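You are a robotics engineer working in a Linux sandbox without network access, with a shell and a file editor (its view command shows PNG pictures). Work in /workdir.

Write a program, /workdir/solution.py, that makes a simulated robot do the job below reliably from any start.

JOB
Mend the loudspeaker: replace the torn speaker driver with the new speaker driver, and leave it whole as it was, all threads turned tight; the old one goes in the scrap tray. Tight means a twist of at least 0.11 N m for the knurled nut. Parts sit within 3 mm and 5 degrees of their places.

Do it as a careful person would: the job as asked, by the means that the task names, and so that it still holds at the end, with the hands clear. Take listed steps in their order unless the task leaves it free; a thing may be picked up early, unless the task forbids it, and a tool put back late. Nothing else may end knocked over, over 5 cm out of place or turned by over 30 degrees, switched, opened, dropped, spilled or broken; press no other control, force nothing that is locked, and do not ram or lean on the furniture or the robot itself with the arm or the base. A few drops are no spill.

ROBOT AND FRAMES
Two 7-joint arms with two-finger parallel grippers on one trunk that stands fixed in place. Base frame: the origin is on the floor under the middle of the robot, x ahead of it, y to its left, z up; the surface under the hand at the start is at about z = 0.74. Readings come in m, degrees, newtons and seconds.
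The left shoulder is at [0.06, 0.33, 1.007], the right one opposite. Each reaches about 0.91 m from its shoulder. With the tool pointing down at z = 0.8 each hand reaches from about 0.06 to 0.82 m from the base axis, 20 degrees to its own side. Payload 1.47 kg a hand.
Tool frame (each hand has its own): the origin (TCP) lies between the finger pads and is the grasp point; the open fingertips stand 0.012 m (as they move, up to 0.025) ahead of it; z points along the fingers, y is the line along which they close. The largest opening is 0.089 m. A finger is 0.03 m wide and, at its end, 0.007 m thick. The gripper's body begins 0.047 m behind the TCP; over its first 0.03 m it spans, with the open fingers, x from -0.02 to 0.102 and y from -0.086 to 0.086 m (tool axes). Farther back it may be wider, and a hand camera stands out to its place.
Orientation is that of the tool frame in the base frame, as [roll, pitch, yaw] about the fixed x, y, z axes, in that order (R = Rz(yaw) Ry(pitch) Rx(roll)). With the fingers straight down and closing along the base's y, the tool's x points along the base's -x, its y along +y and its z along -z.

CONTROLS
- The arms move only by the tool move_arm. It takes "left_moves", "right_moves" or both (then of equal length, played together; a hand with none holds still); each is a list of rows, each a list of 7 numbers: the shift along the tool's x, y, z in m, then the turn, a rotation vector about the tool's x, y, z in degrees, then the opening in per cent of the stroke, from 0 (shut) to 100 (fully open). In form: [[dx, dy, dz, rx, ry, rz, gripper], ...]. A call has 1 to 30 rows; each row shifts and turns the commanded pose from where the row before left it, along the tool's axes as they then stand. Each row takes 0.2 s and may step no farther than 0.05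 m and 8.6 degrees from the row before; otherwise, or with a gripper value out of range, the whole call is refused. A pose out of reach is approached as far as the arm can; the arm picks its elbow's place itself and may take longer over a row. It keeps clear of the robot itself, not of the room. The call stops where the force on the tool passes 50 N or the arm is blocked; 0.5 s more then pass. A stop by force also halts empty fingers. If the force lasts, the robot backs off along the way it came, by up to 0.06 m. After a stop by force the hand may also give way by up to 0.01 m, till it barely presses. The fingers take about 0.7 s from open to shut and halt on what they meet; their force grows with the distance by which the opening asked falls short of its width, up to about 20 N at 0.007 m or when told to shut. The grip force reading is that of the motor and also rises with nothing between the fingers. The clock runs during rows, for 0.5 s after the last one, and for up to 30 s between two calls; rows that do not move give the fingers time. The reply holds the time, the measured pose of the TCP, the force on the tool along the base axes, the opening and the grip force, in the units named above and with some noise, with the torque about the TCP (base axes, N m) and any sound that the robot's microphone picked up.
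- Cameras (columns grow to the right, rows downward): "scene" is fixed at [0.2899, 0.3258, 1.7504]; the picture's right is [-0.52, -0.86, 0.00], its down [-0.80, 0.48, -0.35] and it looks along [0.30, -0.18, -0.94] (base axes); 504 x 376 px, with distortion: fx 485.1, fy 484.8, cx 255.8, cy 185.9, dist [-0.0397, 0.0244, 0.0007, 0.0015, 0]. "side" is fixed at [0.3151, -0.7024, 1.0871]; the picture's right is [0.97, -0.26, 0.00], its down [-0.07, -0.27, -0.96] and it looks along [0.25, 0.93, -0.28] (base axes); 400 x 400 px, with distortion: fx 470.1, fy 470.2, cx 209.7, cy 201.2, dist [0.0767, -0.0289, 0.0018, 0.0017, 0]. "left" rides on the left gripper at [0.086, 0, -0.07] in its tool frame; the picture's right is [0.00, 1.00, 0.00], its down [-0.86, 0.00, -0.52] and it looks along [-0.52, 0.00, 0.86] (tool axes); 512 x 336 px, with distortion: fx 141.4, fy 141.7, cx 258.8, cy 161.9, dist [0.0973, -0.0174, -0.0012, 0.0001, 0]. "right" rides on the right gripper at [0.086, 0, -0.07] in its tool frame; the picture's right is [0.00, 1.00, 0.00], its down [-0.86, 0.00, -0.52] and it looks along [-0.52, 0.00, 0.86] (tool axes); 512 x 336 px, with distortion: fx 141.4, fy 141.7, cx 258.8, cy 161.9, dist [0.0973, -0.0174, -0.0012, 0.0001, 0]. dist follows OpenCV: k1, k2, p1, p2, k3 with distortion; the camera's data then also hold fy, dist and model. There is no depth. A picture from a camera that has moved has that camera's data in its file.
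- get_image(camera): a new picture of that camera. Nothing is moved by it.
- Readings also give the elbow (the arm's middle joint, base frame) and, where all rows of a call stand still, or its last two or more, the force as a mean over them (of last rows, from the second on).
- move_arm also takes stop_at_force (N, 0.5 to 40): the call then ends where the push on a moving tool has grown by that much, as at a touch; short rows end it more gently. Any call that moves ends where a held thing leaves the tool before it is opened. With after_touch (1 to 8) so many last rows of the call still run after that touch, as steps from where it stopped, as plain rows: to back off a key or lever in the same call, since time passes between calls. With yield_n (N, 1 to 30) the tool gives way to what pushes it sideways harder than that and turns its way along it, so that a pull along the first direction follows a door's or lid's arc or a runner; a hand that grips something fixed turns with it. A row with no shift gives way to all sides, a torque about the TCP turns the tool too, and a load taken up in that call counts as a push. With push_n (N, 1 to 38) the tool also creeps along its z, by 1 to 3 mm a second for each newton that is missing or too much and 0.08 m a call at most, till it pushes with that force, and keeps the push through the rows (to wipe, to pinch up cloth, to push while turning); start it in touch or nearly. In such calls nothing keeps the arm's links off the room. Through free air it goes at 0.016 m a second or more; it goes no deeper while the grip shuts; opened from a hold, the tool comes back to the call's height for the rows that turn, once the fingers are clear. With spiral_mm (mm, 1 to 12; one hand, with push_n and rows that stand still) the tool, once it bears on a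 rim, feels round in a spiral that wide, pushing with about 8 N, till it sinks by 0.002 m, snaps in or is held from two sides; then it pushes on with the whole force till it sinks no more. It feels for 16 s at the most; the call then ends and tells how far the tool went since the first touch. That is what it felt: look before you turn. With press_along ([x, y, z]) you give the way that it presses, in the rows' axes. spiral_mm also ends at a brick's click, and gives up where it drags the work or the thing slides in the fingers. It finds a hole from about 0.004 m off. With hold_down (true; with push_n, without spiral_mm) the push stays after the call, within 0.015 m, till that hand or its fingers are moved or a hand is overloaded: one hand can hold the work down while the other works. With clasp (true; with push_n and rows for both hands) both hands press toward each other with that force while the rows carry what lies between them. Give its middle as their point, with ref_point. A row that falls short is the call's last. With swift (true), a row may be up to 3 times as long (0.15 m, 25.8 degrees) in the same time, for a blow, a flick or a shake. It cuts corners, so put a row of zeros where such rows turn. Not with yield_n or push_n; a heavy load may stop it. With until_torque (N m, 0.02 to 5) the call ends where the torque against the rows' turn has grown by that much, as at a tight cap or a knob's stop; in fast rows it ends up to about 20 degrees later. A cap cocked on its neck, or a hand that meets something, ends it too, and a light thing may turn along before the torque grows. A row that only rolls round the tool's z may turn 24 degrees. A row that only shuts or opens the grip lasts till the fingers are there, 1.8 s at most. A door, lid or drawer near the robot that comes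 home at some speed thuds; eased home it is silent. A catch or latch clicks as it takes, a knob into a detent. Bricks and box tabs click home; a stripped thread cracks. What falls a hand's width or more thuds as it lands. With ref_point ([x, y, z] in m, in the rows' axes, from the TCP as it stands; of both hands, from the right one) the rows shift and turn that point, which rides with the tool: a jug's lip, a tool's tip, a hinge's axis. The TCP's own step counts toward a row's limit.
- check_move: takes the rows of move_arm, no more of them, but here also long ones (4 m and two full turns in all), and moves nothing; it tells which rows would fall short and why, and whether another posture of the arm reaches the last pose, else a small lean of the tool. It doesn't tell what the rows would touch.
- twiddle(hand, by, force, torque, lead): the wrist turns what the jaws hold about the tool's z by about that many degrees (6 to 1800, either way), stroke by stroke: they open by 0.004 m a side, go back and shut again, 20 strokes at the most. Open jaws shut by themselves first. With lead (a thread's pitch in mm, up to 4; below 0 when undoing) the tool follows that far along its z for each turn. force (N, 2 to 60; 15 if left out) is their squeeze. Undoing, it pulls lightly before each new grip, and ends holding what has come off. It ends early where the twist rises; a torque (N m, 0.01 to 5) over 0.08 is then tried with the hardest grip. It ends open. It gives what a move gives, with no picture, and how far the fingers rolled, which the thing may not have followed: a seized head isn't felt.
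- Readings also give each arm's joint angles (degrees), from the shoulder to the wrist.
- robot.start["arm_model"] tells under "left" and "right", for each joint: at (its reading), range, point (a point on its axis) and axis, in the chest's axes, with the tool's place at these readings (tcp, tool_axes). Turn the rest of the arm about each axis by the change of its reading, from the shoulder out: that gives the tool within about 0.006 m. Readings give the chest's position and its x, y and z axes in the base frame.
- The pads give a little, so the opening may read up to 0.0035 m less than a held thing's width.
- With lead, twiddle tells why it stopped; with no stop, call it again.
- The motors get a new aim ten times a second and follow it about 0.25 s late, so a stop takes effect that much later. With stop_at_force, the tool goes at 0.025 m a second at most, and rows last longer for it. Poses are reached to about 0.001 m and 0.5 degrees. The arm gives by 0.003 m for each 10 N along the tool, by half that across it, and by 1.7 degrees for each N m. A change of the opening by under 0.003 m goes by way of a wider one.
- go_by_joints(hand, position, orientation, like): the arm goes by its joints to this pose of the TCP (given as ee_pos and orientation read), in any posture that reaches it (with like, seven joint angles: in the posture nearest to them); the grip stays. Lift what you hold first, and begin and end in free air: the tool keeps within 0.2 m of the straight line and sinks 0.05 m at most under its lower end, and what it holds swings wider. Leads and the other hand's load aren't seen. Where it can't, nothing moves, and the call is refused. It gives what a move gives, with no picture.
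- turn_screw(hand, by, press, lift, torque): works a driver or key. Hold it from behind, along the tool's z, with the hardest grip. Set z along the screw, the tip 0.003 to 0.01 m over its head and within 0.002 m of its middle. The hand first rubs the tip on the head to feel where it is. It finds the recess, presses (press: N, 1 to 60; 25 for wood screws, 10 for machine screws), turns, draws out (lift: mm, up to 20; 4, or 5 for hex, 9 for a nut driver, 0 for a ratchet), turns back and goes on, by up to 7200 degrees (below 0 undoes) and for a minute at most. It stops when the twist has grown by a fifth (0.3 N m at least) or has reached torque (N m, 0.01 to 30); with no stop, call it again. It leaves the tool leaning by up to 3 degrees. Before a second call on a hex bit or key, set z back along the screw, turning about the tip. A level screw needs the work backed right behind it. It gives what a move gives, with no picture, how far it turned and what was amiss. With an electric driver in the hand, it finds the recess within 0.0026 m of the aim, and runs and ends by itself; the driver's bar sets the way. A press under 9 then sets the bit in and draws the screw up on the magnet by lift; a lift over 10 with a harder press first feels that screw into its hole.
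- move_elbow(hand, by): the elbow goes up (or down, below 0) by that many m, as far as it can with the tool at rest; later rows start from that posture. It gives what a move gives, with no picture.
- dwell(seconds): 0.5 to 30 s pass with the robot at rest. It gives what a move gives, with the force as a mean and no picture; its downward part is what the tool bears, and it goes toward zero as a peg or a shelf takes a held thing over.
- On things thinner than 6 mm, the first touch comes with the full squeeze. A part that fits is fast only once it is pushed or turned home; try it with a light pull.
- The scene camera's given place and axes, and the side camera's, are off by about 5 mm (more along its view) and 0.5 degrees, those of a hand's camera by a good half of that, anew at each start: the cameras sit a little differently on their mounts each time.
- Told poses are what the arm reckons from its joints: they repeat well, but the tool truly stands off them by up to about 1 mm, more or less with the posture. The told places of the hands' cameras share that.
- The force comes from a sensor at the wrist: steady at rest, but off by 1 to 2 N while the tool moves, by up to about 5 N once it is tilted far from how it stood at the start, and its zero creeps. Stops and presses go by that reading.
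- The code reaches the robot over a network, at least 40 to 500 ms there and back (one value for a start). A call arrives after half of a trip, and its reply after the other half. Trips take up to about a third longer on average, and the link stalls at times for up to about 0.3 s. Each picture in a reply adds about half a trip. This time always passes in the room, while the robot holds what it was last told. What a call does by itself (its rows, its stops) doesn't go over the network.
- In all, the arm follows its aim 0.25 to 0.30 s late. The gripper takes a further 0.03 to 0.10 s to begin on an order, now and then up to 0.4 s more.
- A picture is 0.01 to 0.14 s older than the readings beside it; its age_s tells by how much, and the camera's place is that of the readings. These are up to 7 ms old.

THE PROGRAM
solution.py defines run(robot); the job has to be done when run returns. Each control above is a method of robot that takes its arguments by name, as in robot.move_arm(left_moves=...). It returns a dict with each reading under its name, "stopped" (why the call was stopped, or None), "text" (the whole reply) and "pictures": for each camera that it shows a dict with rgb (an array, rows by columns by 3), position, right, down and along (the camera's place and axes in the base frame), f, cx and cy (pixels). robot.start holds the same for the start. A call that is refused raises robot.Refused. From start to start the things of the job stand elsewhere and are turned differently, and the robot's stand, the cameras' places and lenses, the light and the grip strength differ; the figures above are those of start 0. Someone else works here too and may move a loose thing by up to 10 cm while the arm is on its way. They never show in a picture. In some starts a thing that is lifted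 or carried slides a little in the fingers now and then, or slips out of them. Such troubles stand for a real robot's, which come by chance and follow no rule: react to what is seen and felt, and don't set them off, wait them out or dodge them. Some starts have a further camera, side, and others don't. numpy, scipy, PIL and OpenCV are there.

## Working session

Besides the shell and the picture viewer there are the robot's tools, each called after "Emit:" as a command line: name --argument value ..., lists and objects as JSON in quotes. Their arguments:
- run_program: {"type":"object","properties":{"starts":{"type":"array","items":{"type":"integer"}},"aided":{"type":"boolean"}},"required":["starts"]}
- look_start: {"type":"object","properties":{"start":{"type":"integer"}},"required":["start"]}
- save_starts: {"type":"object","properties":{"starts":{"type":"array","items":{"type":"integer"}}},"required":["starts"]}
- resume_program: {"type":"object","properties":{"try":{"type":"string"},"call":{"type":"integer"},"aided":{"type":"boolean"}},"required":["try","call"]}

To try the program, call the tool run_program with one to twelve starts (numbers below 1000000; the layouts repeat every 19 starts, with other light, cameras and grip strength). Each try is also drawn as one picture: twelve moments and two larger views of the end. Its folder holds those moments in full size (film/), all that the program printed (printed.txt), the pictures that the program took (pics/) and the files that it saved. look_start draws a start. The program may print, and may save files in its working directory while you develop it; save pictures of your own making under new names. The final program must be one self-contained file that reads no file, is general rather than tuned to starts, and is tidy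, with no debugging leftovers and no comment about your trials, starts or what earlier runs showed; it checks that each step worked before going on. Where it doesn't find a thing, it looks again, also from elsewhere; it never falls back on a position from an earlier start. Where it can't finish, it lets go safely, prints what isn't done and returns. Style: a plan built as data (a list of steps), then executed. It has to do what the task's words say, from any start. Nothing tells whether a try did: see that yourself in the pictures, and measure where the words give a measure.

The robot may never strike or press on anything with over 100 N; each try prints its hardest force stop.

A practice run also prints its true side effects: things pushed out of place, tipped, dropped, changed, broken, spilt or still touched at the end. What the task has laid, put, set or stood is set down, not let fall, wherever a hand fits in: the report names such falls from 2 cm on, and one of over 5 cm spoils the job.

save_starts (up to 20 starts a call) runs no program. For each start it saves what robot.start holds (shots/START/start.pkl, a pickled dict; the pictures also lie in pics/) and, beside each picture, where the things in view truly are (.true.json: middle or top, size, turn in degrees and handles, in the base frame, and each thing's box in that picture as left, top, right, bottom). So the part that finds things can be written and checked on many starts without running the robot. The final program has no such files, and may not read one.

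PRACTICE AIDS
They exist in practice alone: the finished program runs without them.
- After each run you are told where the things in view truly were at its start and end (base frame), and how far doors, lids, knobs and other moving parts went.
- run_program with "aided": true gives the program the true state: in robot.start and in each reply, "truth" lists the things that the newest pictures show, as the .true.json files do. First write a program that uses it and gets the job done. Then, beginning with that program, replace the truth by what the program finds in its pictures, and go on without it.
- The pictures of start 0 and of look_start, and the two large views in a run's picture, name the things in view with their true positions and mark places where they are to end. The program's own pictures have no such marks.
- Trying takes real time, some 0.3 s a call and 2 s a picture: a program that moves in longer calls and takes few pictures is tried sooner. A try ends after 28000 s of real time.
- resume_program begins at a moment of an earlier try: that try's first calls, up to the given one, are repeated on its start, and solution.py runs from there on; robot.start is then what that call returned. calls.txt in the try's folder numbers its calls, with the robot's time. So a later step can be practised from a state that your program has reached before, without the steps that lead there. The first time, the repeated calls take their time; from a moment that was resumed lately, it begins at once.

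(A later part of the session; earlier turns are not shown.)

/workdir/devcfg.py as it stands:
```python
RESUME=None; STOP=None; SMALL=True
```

Emit:
run_program --starts '[5]' --aided true

```text
start 5: the program crashed; ended at 635 s after 297 calls; force stops 0; side effects: speaker new is still touched; picture: runs/016_start5/film.png
truly, at the start (base frame, m): loudspeaker cabinet middle [0.583, 0.189, 0.783], turned -102.0 degrees; new speaker driver middle [0.552, 0.443, 0.765], turned -76.0 degrees; speaker grille middle [0.59, 0.22, 0.828], turned -102.0 degrees; speaker scrap top [0.522, -0.099, 0.744], turned -129.0 degrees; scrap tray middle [0.522, -0.099, 0.754], turned -129.0 degrees; spares tray middle [0.531, 0.489, 0.747], turned -85.0 degrees; screen cloth middle [0.809, -0.122, 0.753], its own corners [[0.691, -0.226, 0.741], [0.902, -0.226, 0.741], [0.919, -0.029, 0.744], [0.701, -0.024, 0.742]], 43% lying open; loudspeaker leaflet middle [0.825, 0.339, 0.873], turned -100.0 degrees; red loom middle [0.62, -0.336, 0.743]; pilot bulb middle [0.6, 0.71, 0.765], turned -90.0 degrees
truly, at the end (base frame, m): loudspeaker cabinet middle [0.583, 0.189, 0.783], turned -102.0 degrees; new speaker driver middle [0.59, 0.221, 0.887], turned -102.0 degrees; knurled nut middle [0.558, 0.263, 0.823], turned -134.0 degrees; knurled nut middle [0.636, 0.246, 0.823], turned -48.0 degrees; knurled nut middle [0.544, 0.199, 0.823], turned 29.0 degrees; speaker grille middle [0.41, 0.257, 0.753], turned -100.0 degrees; torn speaker driver middle [0.523, -0.098, 0.765], turned 51.0 degrees; speaker scrap top [0.522, -0.099, 0.744], turned -129.0 degrees; loudspeaker leaflet middle [0.825, 0.339, 0.873], turned -100.0 degrees; spares tray middle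 [0.531, 0.489, 0.747], turned -85.0 degrees; scrap tray middle [0.522, -0.099, 0.754], turned -129.0 degrees; screen cloth middle [0.809, -0.122, 0.753], its own corners [[0.691, -0.226, 0.741], [0.902, -0.226, 0.741], [0.919, -0.029, 0.744], [0.701, -0.024, 0.742]], 43% lying open
Traceback (most recent call last):
  File "solution.py", line 1132, in run
    note_truth(robot.start); _run(Spy(robot))
                             ~~~~^^^^^^^^^^^^
  File "solution.py", line 1061, in run
    step.action(job, *step.arguments)
    ~~~~~~~~~~~^^^^^^^^^^^^^^^^^^^^^^
  File "solution.py", line 1126, in action
    try: return step.action(job,*a)
                ~~~~~~~~~~~^^^^^^^^
  File "solution.py", line 934, in fit_new_driver
    held = self.align_held(NEW_DRIVER, held, BAFFLE + MAGNET + 0.012)
  File "solution.py", line 919, in align_held
    view = self.sight_cabinet()
  File "solution.py", line 671, in sight_cabinet
    raise Setback("the cabinet is not where it was")
<run_path>.Setback: the cabinet is not where it was
```

```bash
cd /workdir && ls && wc -l parts/* && cat build.sh && cat parts/1_head.py parts/2_vision.py
```

```text
__pycache__
build.sh
cam.py
devcfg.py
kin.py
lib.py
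mont.py
my
orth.py
parts
pics
runs
shots
solution.py
start0
t1.py
t2.py
t3.py
vm.py
vt.py
   41 parts/1_head.py
  312 parts/2_vision.py
  205 parts/3_motion.py
  480 parts/4_job.py
   23 parts/5_plan.py
   71 parts/8_dev.py
   18 parts/collect.py
 1150 total
#!/bin/bash
cd /workdir
if [ "$1" = final ]; then cat parts/[1-5]_*.py > solution.py; else cat parts/[1-5]_*.py parts/8_dev.py > solution.py; echo "RESUME=${1:-None}; STOP=${2:-None}; SMALL=True" > devcfg.py; fi
python3 -m pyflakes solution.py 2>/dev/null | grep -v "RESUME\|STOP\|SMALL"; python3 -m py_compile solution.py
"""Mend the loudspeaker: grille off, nuts off, driver exchanged, nuts on and tight, grille on.

Lengths are in metres and angles in degrees. A place is (x, y, z, yaw) in the base frame.
"""
from collections import namedtuple

import cv2
import numpy as np
from scipy.spatial.transform import Rotation

TABLE = 0.74
BAFFLE = 0.815


class Setback(Exception):
    """A step did not work out; it may be tried again."""


def wrap(angle):
    return (angle + 180.0) % 360.0 - 180.0


def about_z(yaw):
    return Rotation.from_euler("z", yaw, degrees=True).as_matrix()


def pointing_down(yaw):
    """Tool axes with the fingers straight down and the tool's x at this yaw."""
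    return about_z(yaw) @ np.diag([1.0, -1.0, -1.0])


def from_place(place, points):
    """Points of a thing's own frame, in the base frame."""
    return np.asarray(points) @ about_z(place[3]).T + place[:3]


def into_place(place, points):
    """Points of the base frame, in a thing's own frame."""
    return (np.asarray(points) - place[:3]) @ about_z(place[3])


# ------------------------------------------------------------------------------------ pictures

def ramp(values, low, high):
    return np.clip((values - low) / (high - low), 0.0, 1.0)


class View:
    """One picture with its camera. `mount` is the camera's own small shift and turn."""

    def __init__(self, picture, mount=None, tool=None, width=0.0, datum=(0, 0, 0)):
        self.position = np.array(picture["position"], float) - datum
        left, _, right = np.linalg.svd([picture["right"], picture["down"], picture["along"]])
        self.axes = left @ right
        self.focal = np.array([picture["f"], picture.get("fy", picture["f"])])
        self.centre = np.array([picture["cx"], picture["cy"]])
        self.lens = np.array(picture.get("dist", np.zeros(5)), float)
        self.mount = np.zeros(6) if mount is None else mount
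        rgb = np.asarray(picture["rgb"], np.float32) + 4.0
        self.widest = min(4.5, 1.3 * np.sum((np.array(rgb.shape[1::-1]) / 2 / self.focal) ** 2))
        self.clear = np.ones(rgb.shape[:2], np.float32)
        if tool is not None:
            self.hide_gripper(tool, width)
        self.maps = self.tints(rgb / self.mat_colour(rgb))

    def project(self, points, mount=None):
        mount = self.mount if mount is None else mount
        local = (np.asarray(points) - self.position) @ self.axes.T
        local = local + np.cross(mount[3:], local) + mount[:3]
        x, y = np.moveaxis(local[..., :2] / np.maximum(local[..., 2:], 1e-4), -1, 0)
        k1, k2, p1, p2, k3 = self.lens
        r2 = np.minimum(x * x + y * y, self.widest)
        gain = 1 + k1 * r2 + k2 * r2 ** 2 + k3 * r2 ** 3 + 2 * np.clip(p1 * y + p2 * x, -0.1, 0.1)
        return np.stack([x * gain + p2 * r2, y * gain + p1 * r2], -1) * self.focal + self.centre

    def hide_gripper(self, tool, width):
        position, axes = tool
        half = width / 2 - 0.001
        tip = 0.026 - 110 * max(0.0, width - 0.03) ** 3.2
        self.clear[int(self.project(position + axes @ (0.028, 0, -0.047))[1]):] = 0.0
        pad = [(half, tip), (half + 0.010, tip), (half, tip - 0.06), (half + 0.024, tip - 0.05)]
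        link = [(half, tip - 0.06), (half + 0.024, tip - 0.05), (0.09, -0.06), (0.04, -0.06)]
        for side in (-1, 1):
            for part in (pad, link):
                corners = np.array([(x, side * y, z) for x in (-0.015, 0.015) for y, z in part])
                pixels = np.clip(self.project(corners @ axes.T + position), -2000, 2000)
                cv2.fillConvexPoly(self.clear, cv2.convexHull(pixels.astype(np.int32)), 0.0)
        self.clear = cv2.erode(self.clear, np.ones((7, 7), np.uint8))

    def mat_colour(self, rgb):
        """The colour of the grey work mat: the commonest pale grey at table height."""
        x, y = np.mgrid[0.25:0.85:0.005, -0.3:0.6:0.005]
        pixels = self.project(np.stack([x, y, np.full_like(x, TABLE)], -1))
        colours = self.sample(rgb, pixels)[self.sample(self.clear, pixels) > 0.99]
        if len(colours) < 200:
            colours = rgb[self.clear > 0.99]
        shares = colours / colours.mean(axis=1, keepdims=True)
        grey, near = np.ones(3), np.ones(len(colours), bool)
        for tolerance in (0.16, 0.09, 0.05):
            closer = np.abs(shares - grey).max(axis=1) < tolerance
            near = closer if closer.sum() > 20 else near
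            grey = np.median(shares[near], axis=0)
        return (grey * np.median(colours[near].mean(axis=1))).astype(np.float32)

    @staticmethod
    def tints(rgb):
        """Maps of the picture: two plain channels for edges, and how well each tint fits (0 to 1)."""
        red, green, blue = np.moveaxis(cv2.GaussianBlur(rgb, (0, 0), 0.7), -1, 0)
        light = (red + green + blue) / 3
        warm, ruddy = (red - blue) / (red + blue), (red - green) / (red + green)
        neutral = 1 - ramp(np.maximum(np.abs(warm), np.abs(ruddy)), 0.05, 0.13)
        yellowish = ramp((green - blue) / np.maximum(red - blue, 0.02), 0.10, 0.22)
        return {"light": rgb.mean(axis=2), "warm": rgb[..., 0] - rgb[..., 2],
                "neutral": neutral,
                "wood": ramp(warm, 0.07, 0.18) * yellowish,
                "red": ramp(ruddy, 0.14, 0.26) * (1 - yellowish),
                "blue": ramp(-warm, 0.15, 0.32),
                "dark": (1 - ramp(light, 0.55, 0.9)) * (1 - ramp(np.abs(warm), 0.2, 0.45)),
                "pale": neutral * ramp(light, 0.55, 0.85)}

    @staticmethod
    def sample(image, pixels):
        pixels = np.clip(pixels, -9999, 9999).astype(np.float32)
        return cv2.remap(image, pixels[..., 0], pixels[..., 1], cv2.INTER_LINEAR)

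    def from_above(self, name, points, unseen):
        """A map's values at a grid of points, with `unseen` where the picture does not show them."""
        pixels = self.project(points)
        return np.where(self.sample(self.clear, pixels) > 0.99, self.sample(self.maps[name], pixels), unseen)


# ------------------------------------------------------------------------------ what things look like

# A patch is a set of points of a thing that show a tint; an edge is a stretch of its outline, which
# runs from `bottom` to `top`, and across which a channel rises outward (1), falls (-1) or either (0).
Patch = namedtuple("Patch", "tint height points")
Edge = namedtuple("Edge", "points normals bottom top channel rise")
Thing = namedtuple("Thing", "name size patches edges")
Fit = namedtuple("Fit", "place tilt share count")


def box(x_low, x_high, half_width, spacing=0.003):
    """Points round a rectangle, with their outward normals."""
    def along(low, high):
        return np.linspace(low + 0.003, high - 0.003, max(2, int((high - low) / spacing)))
    rows = [(x, side * half_width, 0, side) for side in (-1, 1) for x in along(x_low, x_high)]
    rows += [(x, y, side, 0) for x, side in ((x_low, -1), (x_high, 1)) for y in along(-half_width, half_width)]
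    return np.array(rows)[:, :2], np.array(rows)[:, 2:]


def oval(middle, half_length, half_width, count=48):
    """Points round an ellipse, with their outward normals."""
    angles = np.linspace(0, 2 * np.pi, count, endpoint=False)
    ring = np.stack([np.cos(angles), np.sin(angles)], -1)
    normals = ring / (half_length, half_width)
    return ring * (half_length, half_width) + middle, normals / np.linalg.norm(normals, axis=1)[:, None]


def line(x_low, x_high, y=0.0):
    return np.array([(x, y) for x in np.linspace(x_low, x_high, 9)])


# The cabinet's frame has its origin on the baffle, in the middle of the driver's seat; x points to the
# tweeter. A driver's origin is under the middle of its plate, the grille's under the middle of its rim.
STUDS = np.array([(0.062, 0.017), (-0.062, -0.017), (0.062, -0.017), (-0.062, 0.017)])
STUD_HEIGHT, PLATE, MAGNET, GRILLE_HEIGHT, NUT_HEIGHT = 0.012, 0.003, 0.030, 0.026, 0.017

CABINET = Thing(
    "cabinet", (0.28, 0.11),
    [Patch("wood", 0.0, box(-0.103, 0.168, 0.0505, 0.02)[0]),
     Patch("neutral", 0.0, box(0.06, 0.155, 0.036, 0.02)[0]),
     Patch("pale", 0.0, np.array([(x, y) for x in (0.112, 0.134, 0.156) for y in (-0.037, 0.037)])),
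     Patch("dark", 0.003, oval((0.132, 0), 0.019, 0.019, 10)[0])],
    [Edge(*box(-0.099, 0.163, 0.046), 0.0, 0.0, "warm", 1),
     Edge(*oval((0.132, 0), 0.026, 0.026), 0.0, 0.002, "light", 1)])
GRILLE = Thing(
    "grille", (0.19, 0.059),
    [Patch("dark", GRILLE_HEIGHT, np.vstack([line(-0.088, 0.088, y) for y in (-0.022, 0, 0.022)])),
     Patch("neutral", GRILLE_HEIGHT, line(-0.088, 0.088)),
     Patch("pale", 0.0, box(-0.12, 0.12, 0.042, 0.02)[0])],
    [Edge(*box(-0.095, 0.095, 0.0295), 0.0, GRILLE_HEIGHT, "light", 1)])
CLOSED_CABINET = CABINET._replace(edges=CABINET.edges + GRILLE.edges)
OPEN_CABINET = CABINET._replace(edges=CABINET.edges + [
    Edge(*box(0.080, 0.092, 0.026, 0.002), 0.0, 0.004, "light", 1),
    Edge(*box(-0.092, -0.080, 0.026, 0.002), 0.0, 0.004, "light", 1)])


def driver(name, cone_tint, cone_rise):
    cone = np.vstack([oval((0, 0), 0.025, 0.011, 12)[0], line(0.012, 0.028), line(-0.028, -0.012)])
    ears = np.vstack([line(0.052, 0.066, y) * (x, 1) for x in (-1, 1) for y in (-0.01, 0.01)])
    return Thing(
        name, (0.144, 0.052),
        [Patch(cone_tint, 0.011, cone), Patch("dark", 0.012, oval((0, 0), 0.040, 0.020, 20)[0]),
         Patch("pale", PLATE, ears)],
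        [Edge(*oval((0, 0), 0.033, 0.017), 0.011, 0.011, "warm", cone_rise),
         Edge(*oval((0, 0), 0.044, 0.022), PLATE, 0.012, "light", 1),
         Edge(*box(-0.072, 0.072, 0.026), 0.0, PLATE, "light", 0)])


NEW_DRIVER, TORN_DRIVER = driver("new driver", "blue", 1), driver("torn driver", "wood", -1)
SCRAP_TRAY = Thing(
    "scrap tray", (0.2, 0.13),
    [Patch("red", 0.028, box(-0.092, 0.092, 0.057, 0.02)[0]),
     Patch("red", 0.004, line(-0.06, 0.06)),
     Patch("neutral", 0.02, box(-0.115, 0.115, 0.08, 0.02)[0])],
    [Edge(*box(-0.1, 0.1, 0.065), 0.0, 0.028, "warm", -1)])


# ---------------------------------------------------------------------------------- finding things

def grid(middle, half_x, half_y, step):
    x, y = np.meshgrid(np.arange(-half_x, half_x, step), np.arange(-half_y, half_y, step), indexing="ij")
    return np.stack([x + middle[0], y + middle[1], np.zeros_like(x)], -1)


def search(view, thing, height, middle=(0.58, 0.12), half=(0.36, 0.56), step=0.004):
    """The place in a window at which a thing's tints fit best, and how well (0 to 1)."""
    margin = int(0.19 / step)
    points = grid(middle, half[0] + margin * step, half[1] + margin * step, step)
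    rows, columns = points.shape[0] - 2 * margin, points.shape[1] - 2 * margin
    layers = [view.from_above(patch.tint, points + (0, 0, height + patch.height), np.float32(0.3))
              for patch in thing.patches]
    best = (0.0, np.array([*middle[:2], height, 0.0]))
    for yaw in range(-180, 180, 4):
        score = np.ones((rows, columns), np.float32)
        for patch, layer in zip(thing.patches, layers):
            cells = margin + np.round(patch.points @ about_z(yaw)[:2, :2].T / step).astype(int)
            score *= sum(layer[i:i + rows, j:j + columns] for i, j in cells) / len(cells)
        i, j = np.unravel_index(score.argmax(), score.shape)
        if score[i, j] > best[0]:
            best = (float(score[i, j]), np.array([*points[i + margin, j + margin, :2], height, yaw]))
    return best[1], best[0]


def trace(view, edge, origin, axes, span):
    """Look for an edge within `span` pixels of where a pose puts it.

    Returns the edge's points in view (in the thing's frame), the directions across it in the picture,
    the pixels where it was found, and a weight for each that is zero where it was not.
    """
    camera = (view.position - origin) @ axes
    facing = np.sum((camera[:2] - edge.points) * edge.normals, axis=1) > 0
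    local = np.column_stack([edge.points, np.where(facing, edge.bottom, edge.top)])
    sideways = 0.0005 * np.column_stack([edge.normals[:, 1], -edge.normals[:, 0], np.zeros(len(local))])
    pixels = view.project(local @ axes.T + origin)
    along = view.project((local + sideways) @ axes.T + origin) - pixels
    along /= np.linalg.norm(along, axis=1)[:, None] + 1e-9
    across = along[:, ::-1] * (1, -1)
    offsets = np.arange(-span - 1, span + 1.01, 0.5)
    strip = pixels[:, None] + offsets[None, :, None] * across[:, None]
    shown = view.sample(view.clear, strip).min(axis=1) > 0.99
    profile = sum(view.sample(view.maps[edge.channel], strip + k * along[:, None]) for k in (-1, 0, 1)) / 3
    slope = profile[:, 4:] - profile[:, :-4] + profile[:, 3:-1] - profile[:, 1:-3]
    slope = slope * edge.rise if edge.rise else np.abs(slope)
    offsets = offsets[2:-2]
    peak = np.argmax(slope * (1 - 0.4 * (offsets / span) ** 2), axis=1)
    index = np.arange(len(peak))
    for _ in range(2):
        peak = np.clip(peak, 1, len(offsets) - 2)
        peak = peak + np.argmax([slope[index, peak + k] for k in (-1, 0, 1)], axis=0) - 1
    inner = np.clip(peak, 1, len(offsets) - 2)
    before, top, after = (slope[index, inner + k] for k in (-1, 0, 1))
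    found = offsets[inner] + 0.25 * np.clip((after - before) / np.maximum(2 * top - before - after, 1e-6), -1, 1)
    weight = ramp(top, 0.05, 0.25) * (peak == inner)
    return local[shown], across[shown], (pixels + found[:, None] * across)[shown], weight[shown]


FLAT = (0.02, 0.02, 1e-5, 1e-5, 1e-5, 0.2)
MOUNT_PLAY = np.array([0.002] * 3 + [0.004] * 3)


def refine(views, thing, place, play=FLAT, spans=(6, 4, 2.5, 2), calibrate=False):
    """Fit a thing's edges to the pictures, starting from a place.

    `play` is how far it may shift along and turn (radians) about its own axes. With `calibrate`, the
    mount of the camera that took the pictures is fitted too, and corrected.
    """
    scale = np.concatenate([play, MOUNT_PLAY]) if calibrate else np.array(play)
    values = np.concatenate([np.zeros(6), views[0].mount / MOUNT_PLAY])[:len(scale)]

    def pose(values):
        change = values[:6] * scale[:6]
        return from_place(place, change[:3]), about_z(place[3]) @ Rotation.from_rotvec(change[3:]).as_matrix()

    def misses(values):
        origin, axes = pose(values)
        mount = values[6:] * MOUNT_PLAY if calibrate else None
        return np.concatenate([np.sum((view.project(local @ axes.T + origin, mount) - found) * across, axis=1)
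                               for view, (local, across, found, _) in zip(views, traces)])

    for span in spans:
        traces = [[np.concatenate(column) for column in
                   zip(*(trace(view, edge, *pose(values), span) for edge in thing.edges))] for view in views]
        weights = np.concatenate([weight for *_, weight in traces])
        if np.count_nonzero(weights) < 12:
            return Fit(place, 0.0, 0.0, 0)
        now = misses(values)
        slopes = np.column_stack([(misses(values + 0.01 * unit) - now) / 0.01 for unit in np.eye(len(values))])
        step = np.zeros(len(values))
        for softness in span * np.array([1.0, 0.5, 0.3, 0.2, 0.2, 0.2]):
            trust = weights / (1 + ((now + slopes @ step) / softness) ** 2) ** 2
            step = -np.linalg.solve(slopes.T @ (trust[:, None] * slopes) + np.eye(len(values)),
                                    slopes.T @ (trust * now) + values)
        values = values + step
        if calibrate:
            views[0].mount[:] = values[6:] * MOUNT_PLAY
    origin, axes = pose(values)
    good = (weights > 0) & (np.abs(misses(values)) < 0.8)
    return Fit(np.append(origin, np.degrees(np.arctan2(axes[1, 0], axes[0, 0]))),
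               np.degrees(np.arccos(min(1.0, axes[2, 2]))), good.mean(), int(good.sum()))


def find_bore(view, point, half):
    """The darkest small dot near a point, at that point's height: its place and its contrast (0 to 1)."""
    step, margin = 0.0003, 30
    points = grid(point, half + margin * step, half + margin * step, step) + (0, 0, point[2])
    light = view.from_above("light", points, np.nan)
    unseen = cv2.dilate(np.isnan(light).astype(np.uint8), np.ones((31, 31), np.uint8)) > 0
    light = np.nan_to_num(light, nan=1.0).astype(np.float32)
    dot, smooth = cv2.GaussianBlur(light, (0, 0), 0.0010 / step), cv2.GaussianBlur(light, (0, 0), 0.0006 / step)
    ring = np.array([np.roll(smooth, tuple(shift), (0, 1))
                     for shift in np.round(oval((0, 0), 0.0045, 0.0045, 12)[0] / step).astype(int)])
    contrast = np.where(unseen, 0.0, 1 - dot / np.sort(ring, axis=0)[1])[margin:-margin, margin:-margin]
    i, j = np.add(np.unravel_index(contrast.argmax(), contrast.shape), margin)
    near = np.s_[i - 10:i + 11, j - 10:j + 11]
    depth = np.maximum(0.0, (dot[i, j] + np.median(ring[:, i, j])) / 2 - smooth[near]) + 1e-9
    return np.sum(points[near] * depth[..., None], axis=(0, 1)) / depth.sum(), float(contrast.max())


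def outside(place, size, points):
    """How far points lie outside a thing's footprint; 0 inside it."""
    flat = np.asarray(points)[..., :2] - place[:2]
    return np.linalg.norm(np.maximum(np.abs(flat @ about_z(place[3])[:2, :2]) - np.divide(size, 2), 0), axis=-1)


def mat_clearance(views, points, step, footprints):
    """For a grid of points on the table: how far each is from the nearest spot that is not bare mat."""
    votes, seen = 0.0, 0.0
    for view in views:
        light, neutral = (view.from_above(name, points, np.nan) for name in ("light", "neutral"))
        steepness = (view.position[2] - TABLE) / np.linalg.norm(points - view.position, axis=-1)
        weight = np.isfinite(light) * steepness ** 4
        votes = votes + weight * ((neutral > 0.5) & (light > 0.55) & (light < 1.28))
        seen = seen + weight
    bare = votes > 0.5 * seen + 0.01
    for place, size in footprints:
        bare &= outside(place, size, points) > 0
    _, labels, stats, _ = cv2.connectedComponentsWithStats(
        cv2.morphologyEx(bare.astype(np.uint8), cv2.MORPH_OPEN, np.ones((3, 3), np.uint8)), connectivity=4)
    mat = labels == 1 + np.argmax(stats[1:, cv2.CC_STAT_AREA])
    return step * cv2.distanceTransform(np.pad(mat, 1).astype(np.uint8), cv2.DIST_L2, 5)[1:-1, 1:-1]
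```

```bash
cd /workdir && cat parts/3_motion.py parts/5_plan.py parts/8_dev.py
```

```text
# ------------------------------------------------------------------------------------- one arm

STROKE = 0.0888
REACH = 0.70
CLEAR_HEIGHT = 0.91
UPPER_ARM, FOREARM = (0.293, 0.0525), (0.3425, 0.0775)
WRIST = (0.076, 0.247)


def fingertips(width):
    """How far the fingertips stand ahead of the TCP at an opening."""
    return np.interp(width, (0.0, 0.014, 0.027, 0.040, 0.052, 0.059, 0.071, 0.089),
                     (0.024, 0.025, 0.025, 0.0241, 0.0225, 0.0212, 0.0184, 0.012))


class Arm:
    """One arm with its gripper and camera. It keeps track of the commanded pose (the aim)."""

    def __init__(self, robot, side):
        self.robot, self.side = robot, side
        self.sign = 1 if side == "left" else -1
        self.shoulder = np.array([0.06, 0.33 * self.sign, 1.007])
        self.reply = robot.start
        self.datum = np.zeros(3)
        self.aim, self.axes = self.pose()
        self.opening = min(STROKE, self.read("grip_width"))
        self.mount = np.zeros(6)
        self.aim_is_sure = True

    def read(self, name):
        return self.reply[f"{self.side}_{name}"]

    def pose(self):
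        axes = Rotation.from_euler("xyz", self.read("orientation"), degrees=True).as_matrix()
        return self.read("ee_pos") - self.datum, axes

    def place(self):
        position, axes = self.pose()
        return np.append(position, np.degrees(np.arctan2(axes[1, 0], axes[0, 0])))

    @property
    def yaw(self):
        return np.degrees(np.arctan2(self.axes[1, 0], self.axes[0, 0]))

    def distance(self, point):
        return np.linalg.norm(np.asarray(point[:2]) - self.shoulder[:2])

    def bearing(self, point):
        """The yaw at which the wrist is in the middle of its range with the tool at this point."""
        return np.degrees(np.arctan2(point[1] - self.shoulder[1], point[0] - self.shoulder[0]))

    def easy_yaw(self, point, yaw):
        """This yaw or its opposite, whichever twists the wrist less."""
        return wrap(yaw if abs(wrap(yaw - self.bearing(point))) <= 90 else yaw + 180)

    def within_reach(self, point):
        """The point, drawn toward the shoulder as far as its height calls for."""
        rise = point[2] + WRIST[1] - self.shoulder[2]
        span = np.hypot(*UPPER_ARM) + np.hypot(*FOREARM) - 0.008
        limit = np.sqrt(span ** 2 - rise ** 2) + WRIST[0]
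        share = min(1.0, limit / self.distance(point))
        return np.append(self.shoulder[:2] + share * (point[:2] - self.shoulder[:2]), point[2])

    def posture(self, point, yaw):
        """Joint angles that hold the tool there, pointing down, with the elbow up."""
        out, rise = self.distance(point) - WRIST[0], point[2] + WRIST[1] - self.shoulder[2]
        upper, fore, span = np.hypot(*UPPER_ARM), np.hypot(*FOREARM), np.hypot(out, rise)
        at_shoulder = np.arccos(min(1.0, (upper ** 2 + span ** 2 - fore ** 2) / (2 * upper * span)))
        at_wrist = np.arccos(min(1.0, (fore ** 2 + span ** 2 - upper ** 2) / (2 * fore * span)))
        lean = np.arctan2(out, rise)
        second = np.degrees(lean - at_shoulder - np.arctan2(*UPPER_ARM[::-1]))
        both = np.degrees(lean + at_wrist + np.arctan2(*FOREARM[::-1]))
        bearing = self.bearing(point)
        return [-self.sign * bearing, second, 0, both - second, 0, 180 - both,
                self.sign * wrap(yaw - bearing)]

    def row(self, shift=(0, 0, 0), turn=(0, 0, 0)):
        return [*map(float, shift), *map(float, turn), float(100 * self.opening / STROKE)]

    def rows_to(self, position, axes, step):
        turn = Rotation.from_matrix(self.axes.T @ axes).as_rotvec(degrees=True)
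        shift = position - self.aim
        count = int(np.ceil(max(np.linalg.norm(shift) / step, np.linalg.norm(turn) / 8.0, 1)))
        rows, now = [], self.axes
        for _ in range(count):
            rows.append(self.row(now.T @ shift / count, turn / count))
            now = now @ Rotation.from_rotvec(turn / count, degrees=True).as_matrix()
        return rows

    def rows_turning(self, angle, per_row=24.0):
        """Rows that roll the tool about its own axis; a positive angle is anticlockwise from above."""
        count = int(np.ceil(abs(angle) / per_row - 1e-6))
        return [self.row(turn=(0, 0, -angle / count)) for _ in range(count)]

    def play(self, rows, **options):
        """Run the rows. Returns why they were cut short, or None."""
        for first in range(0, len(rows), 30):
            part, start = rows[first:first + 30], self.aim
            self.reply = self.robot.move_arm(**{f"{self.side}_moves": part}, **options)
            for row in part:
                self.aim = self.aim + self.axes @ row[:3]
                self.axes = self.axes @ Rotation.from_rotvec(row[3:6], degrees=True).as_matrix()
            stopped = self.reply["stopped"]
            position, way = self.pose()[0], self.aim - start
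            if stopped and "row's line" in stopped and way @ way > 1e-8:
                self.aim = start + way * (way @ (position - start)) / (way @ way)
            elif stopped or "push_n" in options or np.linalg.norm(position - self.aim) > 0.004:
                self.resync()
            if stopped:
                return stopped
        return None

    def resync(self):
        """Take the measured pose for the aim, after a move that did not end where it was told to."""
        self.aim, self.axes = self.pose()
        self.aim_is_sure = False

    def move(self, position, axes=None, step=0.04, **options):
        """Go straight to a pose."""
        position = np.array(position[:3], float)
        axes = self.axes if axes is None else axes
        return self.play(self.rows_to(position, axes, step), **options)

    def glide(self, position, yaw=None, step=0.04):
        """Go straight through free air, pointing down, and make sure of having arrived."""
        position = np.array(position[:3], float)
        yaw = self.yaw if yaw is None else yaw
        twist = wrap(yaw - self.bearing(position)) - wrap(self.yaw - self.bearing(self.aim))
        if abs(twist) > 30:
            self.play(self.rows_turning(twist))
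        for _ in range(2):
            stopped = self.move(position, pointing_down(yaw), step)
            if stopped:
                raise Setback(f"the {self.side} arm was {stopped}")
            if self.miss(position, yaw) < 0.0013:
                return
            self.resync()
        if self.miss(position, yaw) > 0.004:
            raise Setback(f"the {self.side} hand cannot get to {np.round(position, 3)}")

    def miss(self, position, yaw):
        """How far the tool is off a pose, counting 0.002 for each degree."""
        here, axes = self.pose()
        angle = Rotation.from_matrix(axes.T @ pointing_down(yaw)).magnitude()
        return max(np.linalg.norm(here - position), 0.002 * np.degrees(angle))

    def travel(self, position, yaw):
        """Go by the joints, which also restores the elbow-up posture and a known aim."""
        position = np.array(position[:3], float)
        try:
            self.reply = self.robot.go_by_joints(
                hand=self.side, position=(position + self.datum).tolist(),
                orientation=[180.0, 0.0, float(wrap(yaw))],
                like=[float(angle) for angle in self.posture(position, yaw)])
        except self.robot.Refused:
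            return self.glide(position, yaw)
        if self.reply["stopped"] or self.miss(position, yaw) > 0.004:
            self.resync()
            raise Setback(f"the {self.side} arm did not arrive: {self.reply['stopped']}")
        self.aim, self.axes, self.aim_is_sure = position, pointing_down(yaw), True

    def hover(self, point, height, yaw):
        """Go up to a height that is well clear of everything, and over a point."""
        self.rise(min(height, CLEAR_HEIGHT))
        position = self.within_reach(np.append(point[:2], height))
        if np.linalg.norm(position[:2] - self.aim[:2]) > 0.12:
            self.rise(CLEAR_HEIGHT)
            self.glide(self.within_reach(np.append(point[:2], max(height, CLEAR_HEIGHT))), yaw)
        if self.miss(position, yaw) > 0.0013:
            self.glide(position, yaw)
        if not self.aim_is_sure or abs(self.read("joint angles")[2]) > 20:
            self.travel(position, yaw)

    def rest(self):
        """Stand aside, off the table and out of the other arm's way."""
        position = np.array([0.25, 0.55 * self.sign, 1.08])
        if self.miss(position, 0.0) > 0.01:
            self.rise(1.03)
            self.travel(position, 0.0)

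    def rise(self, height, step=0.04):
        """Go straight up to at least this height."""
        if self.aim[2] < height:
            return self.move(self.within_reach(np.append(self.aim[:2], height)), step=step)

    def lower(self, height, force=3.0, step=0.003):
        """Go straight down to this height or to a touch. Returns whether it touched."""
        return self.move([*self.aim[:2], height], step=step, stop_at_force=force) is not None

    def fingers(self, opening):
        """Set the opening and return the width that the fingers come to."""
        self.opening = opening
        self.play([self.row()])
        return self.read("grip_width")

    def load(self):
        """The upward force on the resting tool."""
        self.play([self.row()] * 3)
        return self.read("mean force")[2]

    def look(self):
        picture = self.robot.get_image(camera=self.side)["pictures"][self.side]
        return View(picture, self.mount, self.pose(), self.read("grip_width"), self.datum)


# ------------------------------------------------------------------------------------ the plan

Step = namedtuple("Step", "what action arguments")

PLAN = [
    Step("find the loudspeaker, the new driver and the scrap tray", Job.get_bearings, ()),
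    Step("take the grille off", Job.remove_grille, ()),
    Step("measure the open cabinet", Job.study_cabinet, ()),
    *[Step(f"take nut {index + 1} off", Job.remove_nut, (index,)) for index in range(4)],
    Step("put the torn driver in the scrap tray", Job.scrap_torn_driver, ()),
    Step("put the new driver in", Job.fit_new_driver, ()),
    *[step for index in range(4) for step in (
        Step(f"put nut {index + 1} on", Job.fit_nut, (index,)),
        Step(f"turn nut {index + 1} tight", Job.tighten_nut, (index,)))],
    Step("put the grille back", Job.fit_grille, ()),
    Step("take the hands away", Job.stand_clear, ()),
]


def run(robot):
    job = Job(robot)
    for number, step in enumerate(PLAN):
        step.action(job, *step.arguments)

# ======== development only
import pickle, sys, os, traceback
np.set_printoptions(precision=4, suppress=True, linewidth=200)
exec(open('/workdir/devcfg.py').read())
_n=[0]; TRUTH={}; LOG=open('log.txt','w'); CALLS=[0]
def log(*a): print(*a,file=LOG,flush=True)
def note_truth(rep):
    names={}
    for t in rep.get('truth') or []: names.setdefault(t['name'],[]).append(t)
    TRUTH.update(names); return names
def brief(names): return ' '.join(f"{k.split()[0] if 'driver' in k else k.split()[-1]}:{[(t['centre'],t['yaw'],t['tilt']) for t in v]}".replace(', ',',') for k,v in names.items() if any(w in k for w in('nut','driver','grille','cabinet')))
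class Spy:
    def __init__(s,r): s.r=r; s.start=r.start; s.Refused=r.Refused
    def __getattr__(s,name):
        def call(**kw):
            rep=getattr(s.r,name)(**kw); CALLS[0]+=1; names=note_truth(rep)
            f=sys._getframe(1); st=[]
            while f and len(st)<9:
                if f.f_code.co_name not in('play','run','move','dev_look','wrapped'): st.append(f.f_code.co_name)
                if f.f_code.co_name=='run': break
                f=f.f_back
            st='<'.join(st[:3])
            if name=='get_image':
                _n[0]+=1; s.last=rep; log(CALLS[0],'PIC',_n[0],kw['camera'],st,brief(names))
                if kw['camera']=='scene': pickle.dump(dict(pic=rep['pictures']['scene'],pose=None,width=None,side='scene',truth=dict(TRUTH),mount=None),open(f'v{_n[0]:03d}_scene.pkl','wb'))
            else:
                h=kw.get('hand') or ('left' if 'left_moves' in kw else 'right')
                extra=[l for l in rep['text'].split('\n') if not l.startswith(('left_','right_','chest','time','left joints','right joints','stopped in'))]
                log(CALLS[0],rep['time'],h[0],st,{k:v for k,v in kw.items() if k in('stop_at_force','until_torque','push_n')} or '',rep[h+'_ee_pos'],rep[h+'_orientation'],'F',rep.get(h+'_mean force') or rep[h+'_contact_force'],'w',rep[h+'_grip_width'],rep[h+'_grip_force'],(rep['stopped'] or '')[10:120].replace('(left hand): ','').replace('the force on the tool changed by as much as was asked','TOUCH').split(';')[0],extra or '')
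            return rep
        return call
def dev_look(self):
    picture=self.robot.get_image(camera=self.side)['pictures'][self.side]
    pickle.dump(dict(pic=picture,pose=self.pose(),width=self.read('grip_width'),side=self.side,truth=dict(TRUTH),mount=self.mount.copy(),datum=self.datum.copy(),places=dict(JOB[0].places)),open(f'v{_n[0]:03d}_{self.side}.pkl','wb'))
    return View(picture,self.mount,self.pose(),self.read('grip_width'),self.datum)
Arm.look=dev_look; JOB=[None]
def spy_on(name,fmt):
    inner=globals()[name]
    def wrapped(*a,**k):
        r=inner(*a,**k); log('    ',name,fmt(a,k,r)); return r
    globals()[name]=wrapped
spy_on('refine',lambda a,k,r:f"{a[1].name} {r.place} tilt {r.tilt:.1f} share {r.share:.2f} n {r.count}"+(f" mount {a[0][0].mount}" if k.get('calibrate') else ''))
spy_on('search',lambda a,k,r:f"{a[1].name} {r[0]} {r[1]:.2f}")
spy_on('find_bore',lambda a,k,r:f"{r[0]} {r[1]:.2f} off {1000*(r[0]-a[1])[:2]}")
def state(job):
    return dict(job={k:v for k,v in job.__dict__.items() if k not in('robot','arms','arm','views','cabinet_look')},look=job.cabinet_look is OPEN_CABINET,views=[v.__dict__ for v in job.views],arm=job.arms.index(job.arm),arms=[{k:v for k,v in a.__dict__.items() if k!='robot'} for a in job.arms])
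_run=run; _Job=Job; _init=Job.__init__
def dev_init(job,robot):
    _init(job,robot); JOB[0]=job
    if RESUME:
        S=pickle.load(open(f'/workdir/runs/{RESUME[0]}/state{RESUME[1]:02d}.pkl','rb')); job.__dict__.update(S['job']); job.arm=job.arms[S['arm']]; job.cabinet_look=OPEN_CABINET if S['look'] else CLOSED_CABINET
        for a,d in zip(job.arms,S['arms']): a.__dict__.update(d)
        job.views=[]
        for d in S['views']: v=View.__new__(View); v.__dict__.update(d); job.views.append(v)
        CALLS[0]=S['calls']
Job.__init__=dev_init
def dev_step(k,step):
    def action(job,*a):
        if not os.path.exists(f'state{k:02d}.pkl'):
            S=state(job); S['calls']=CALLS[0]
            S['views']=[{**d,'maps':{n:m.astype(np.float32) for n,m in d['maps'].items() if n in('light','neutral') or k<1}} for d in S['views']] if SMALL else S['views']
            pickle.dump(S,open(f'state{k:02d}.pkl','wb'))
        log('=====',k,step.what,'after call',CALLS[0])
        try: return step.action(job,*a)
        except Exception as e:
            log('!!!!!',repr(e)); log(traceback.format_exc(limit=-3) if not isinstance(e,Setback) else ''); raise
    return step._replace(action=action)
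PLAN[:]=[dev_step(k,s) for k,s in enumerate(PLAN)][(RESUME[1] if RESUME else 0):STOP]
def run(robot):
    note_truth(robot.start); _run(Spy(robot))
```

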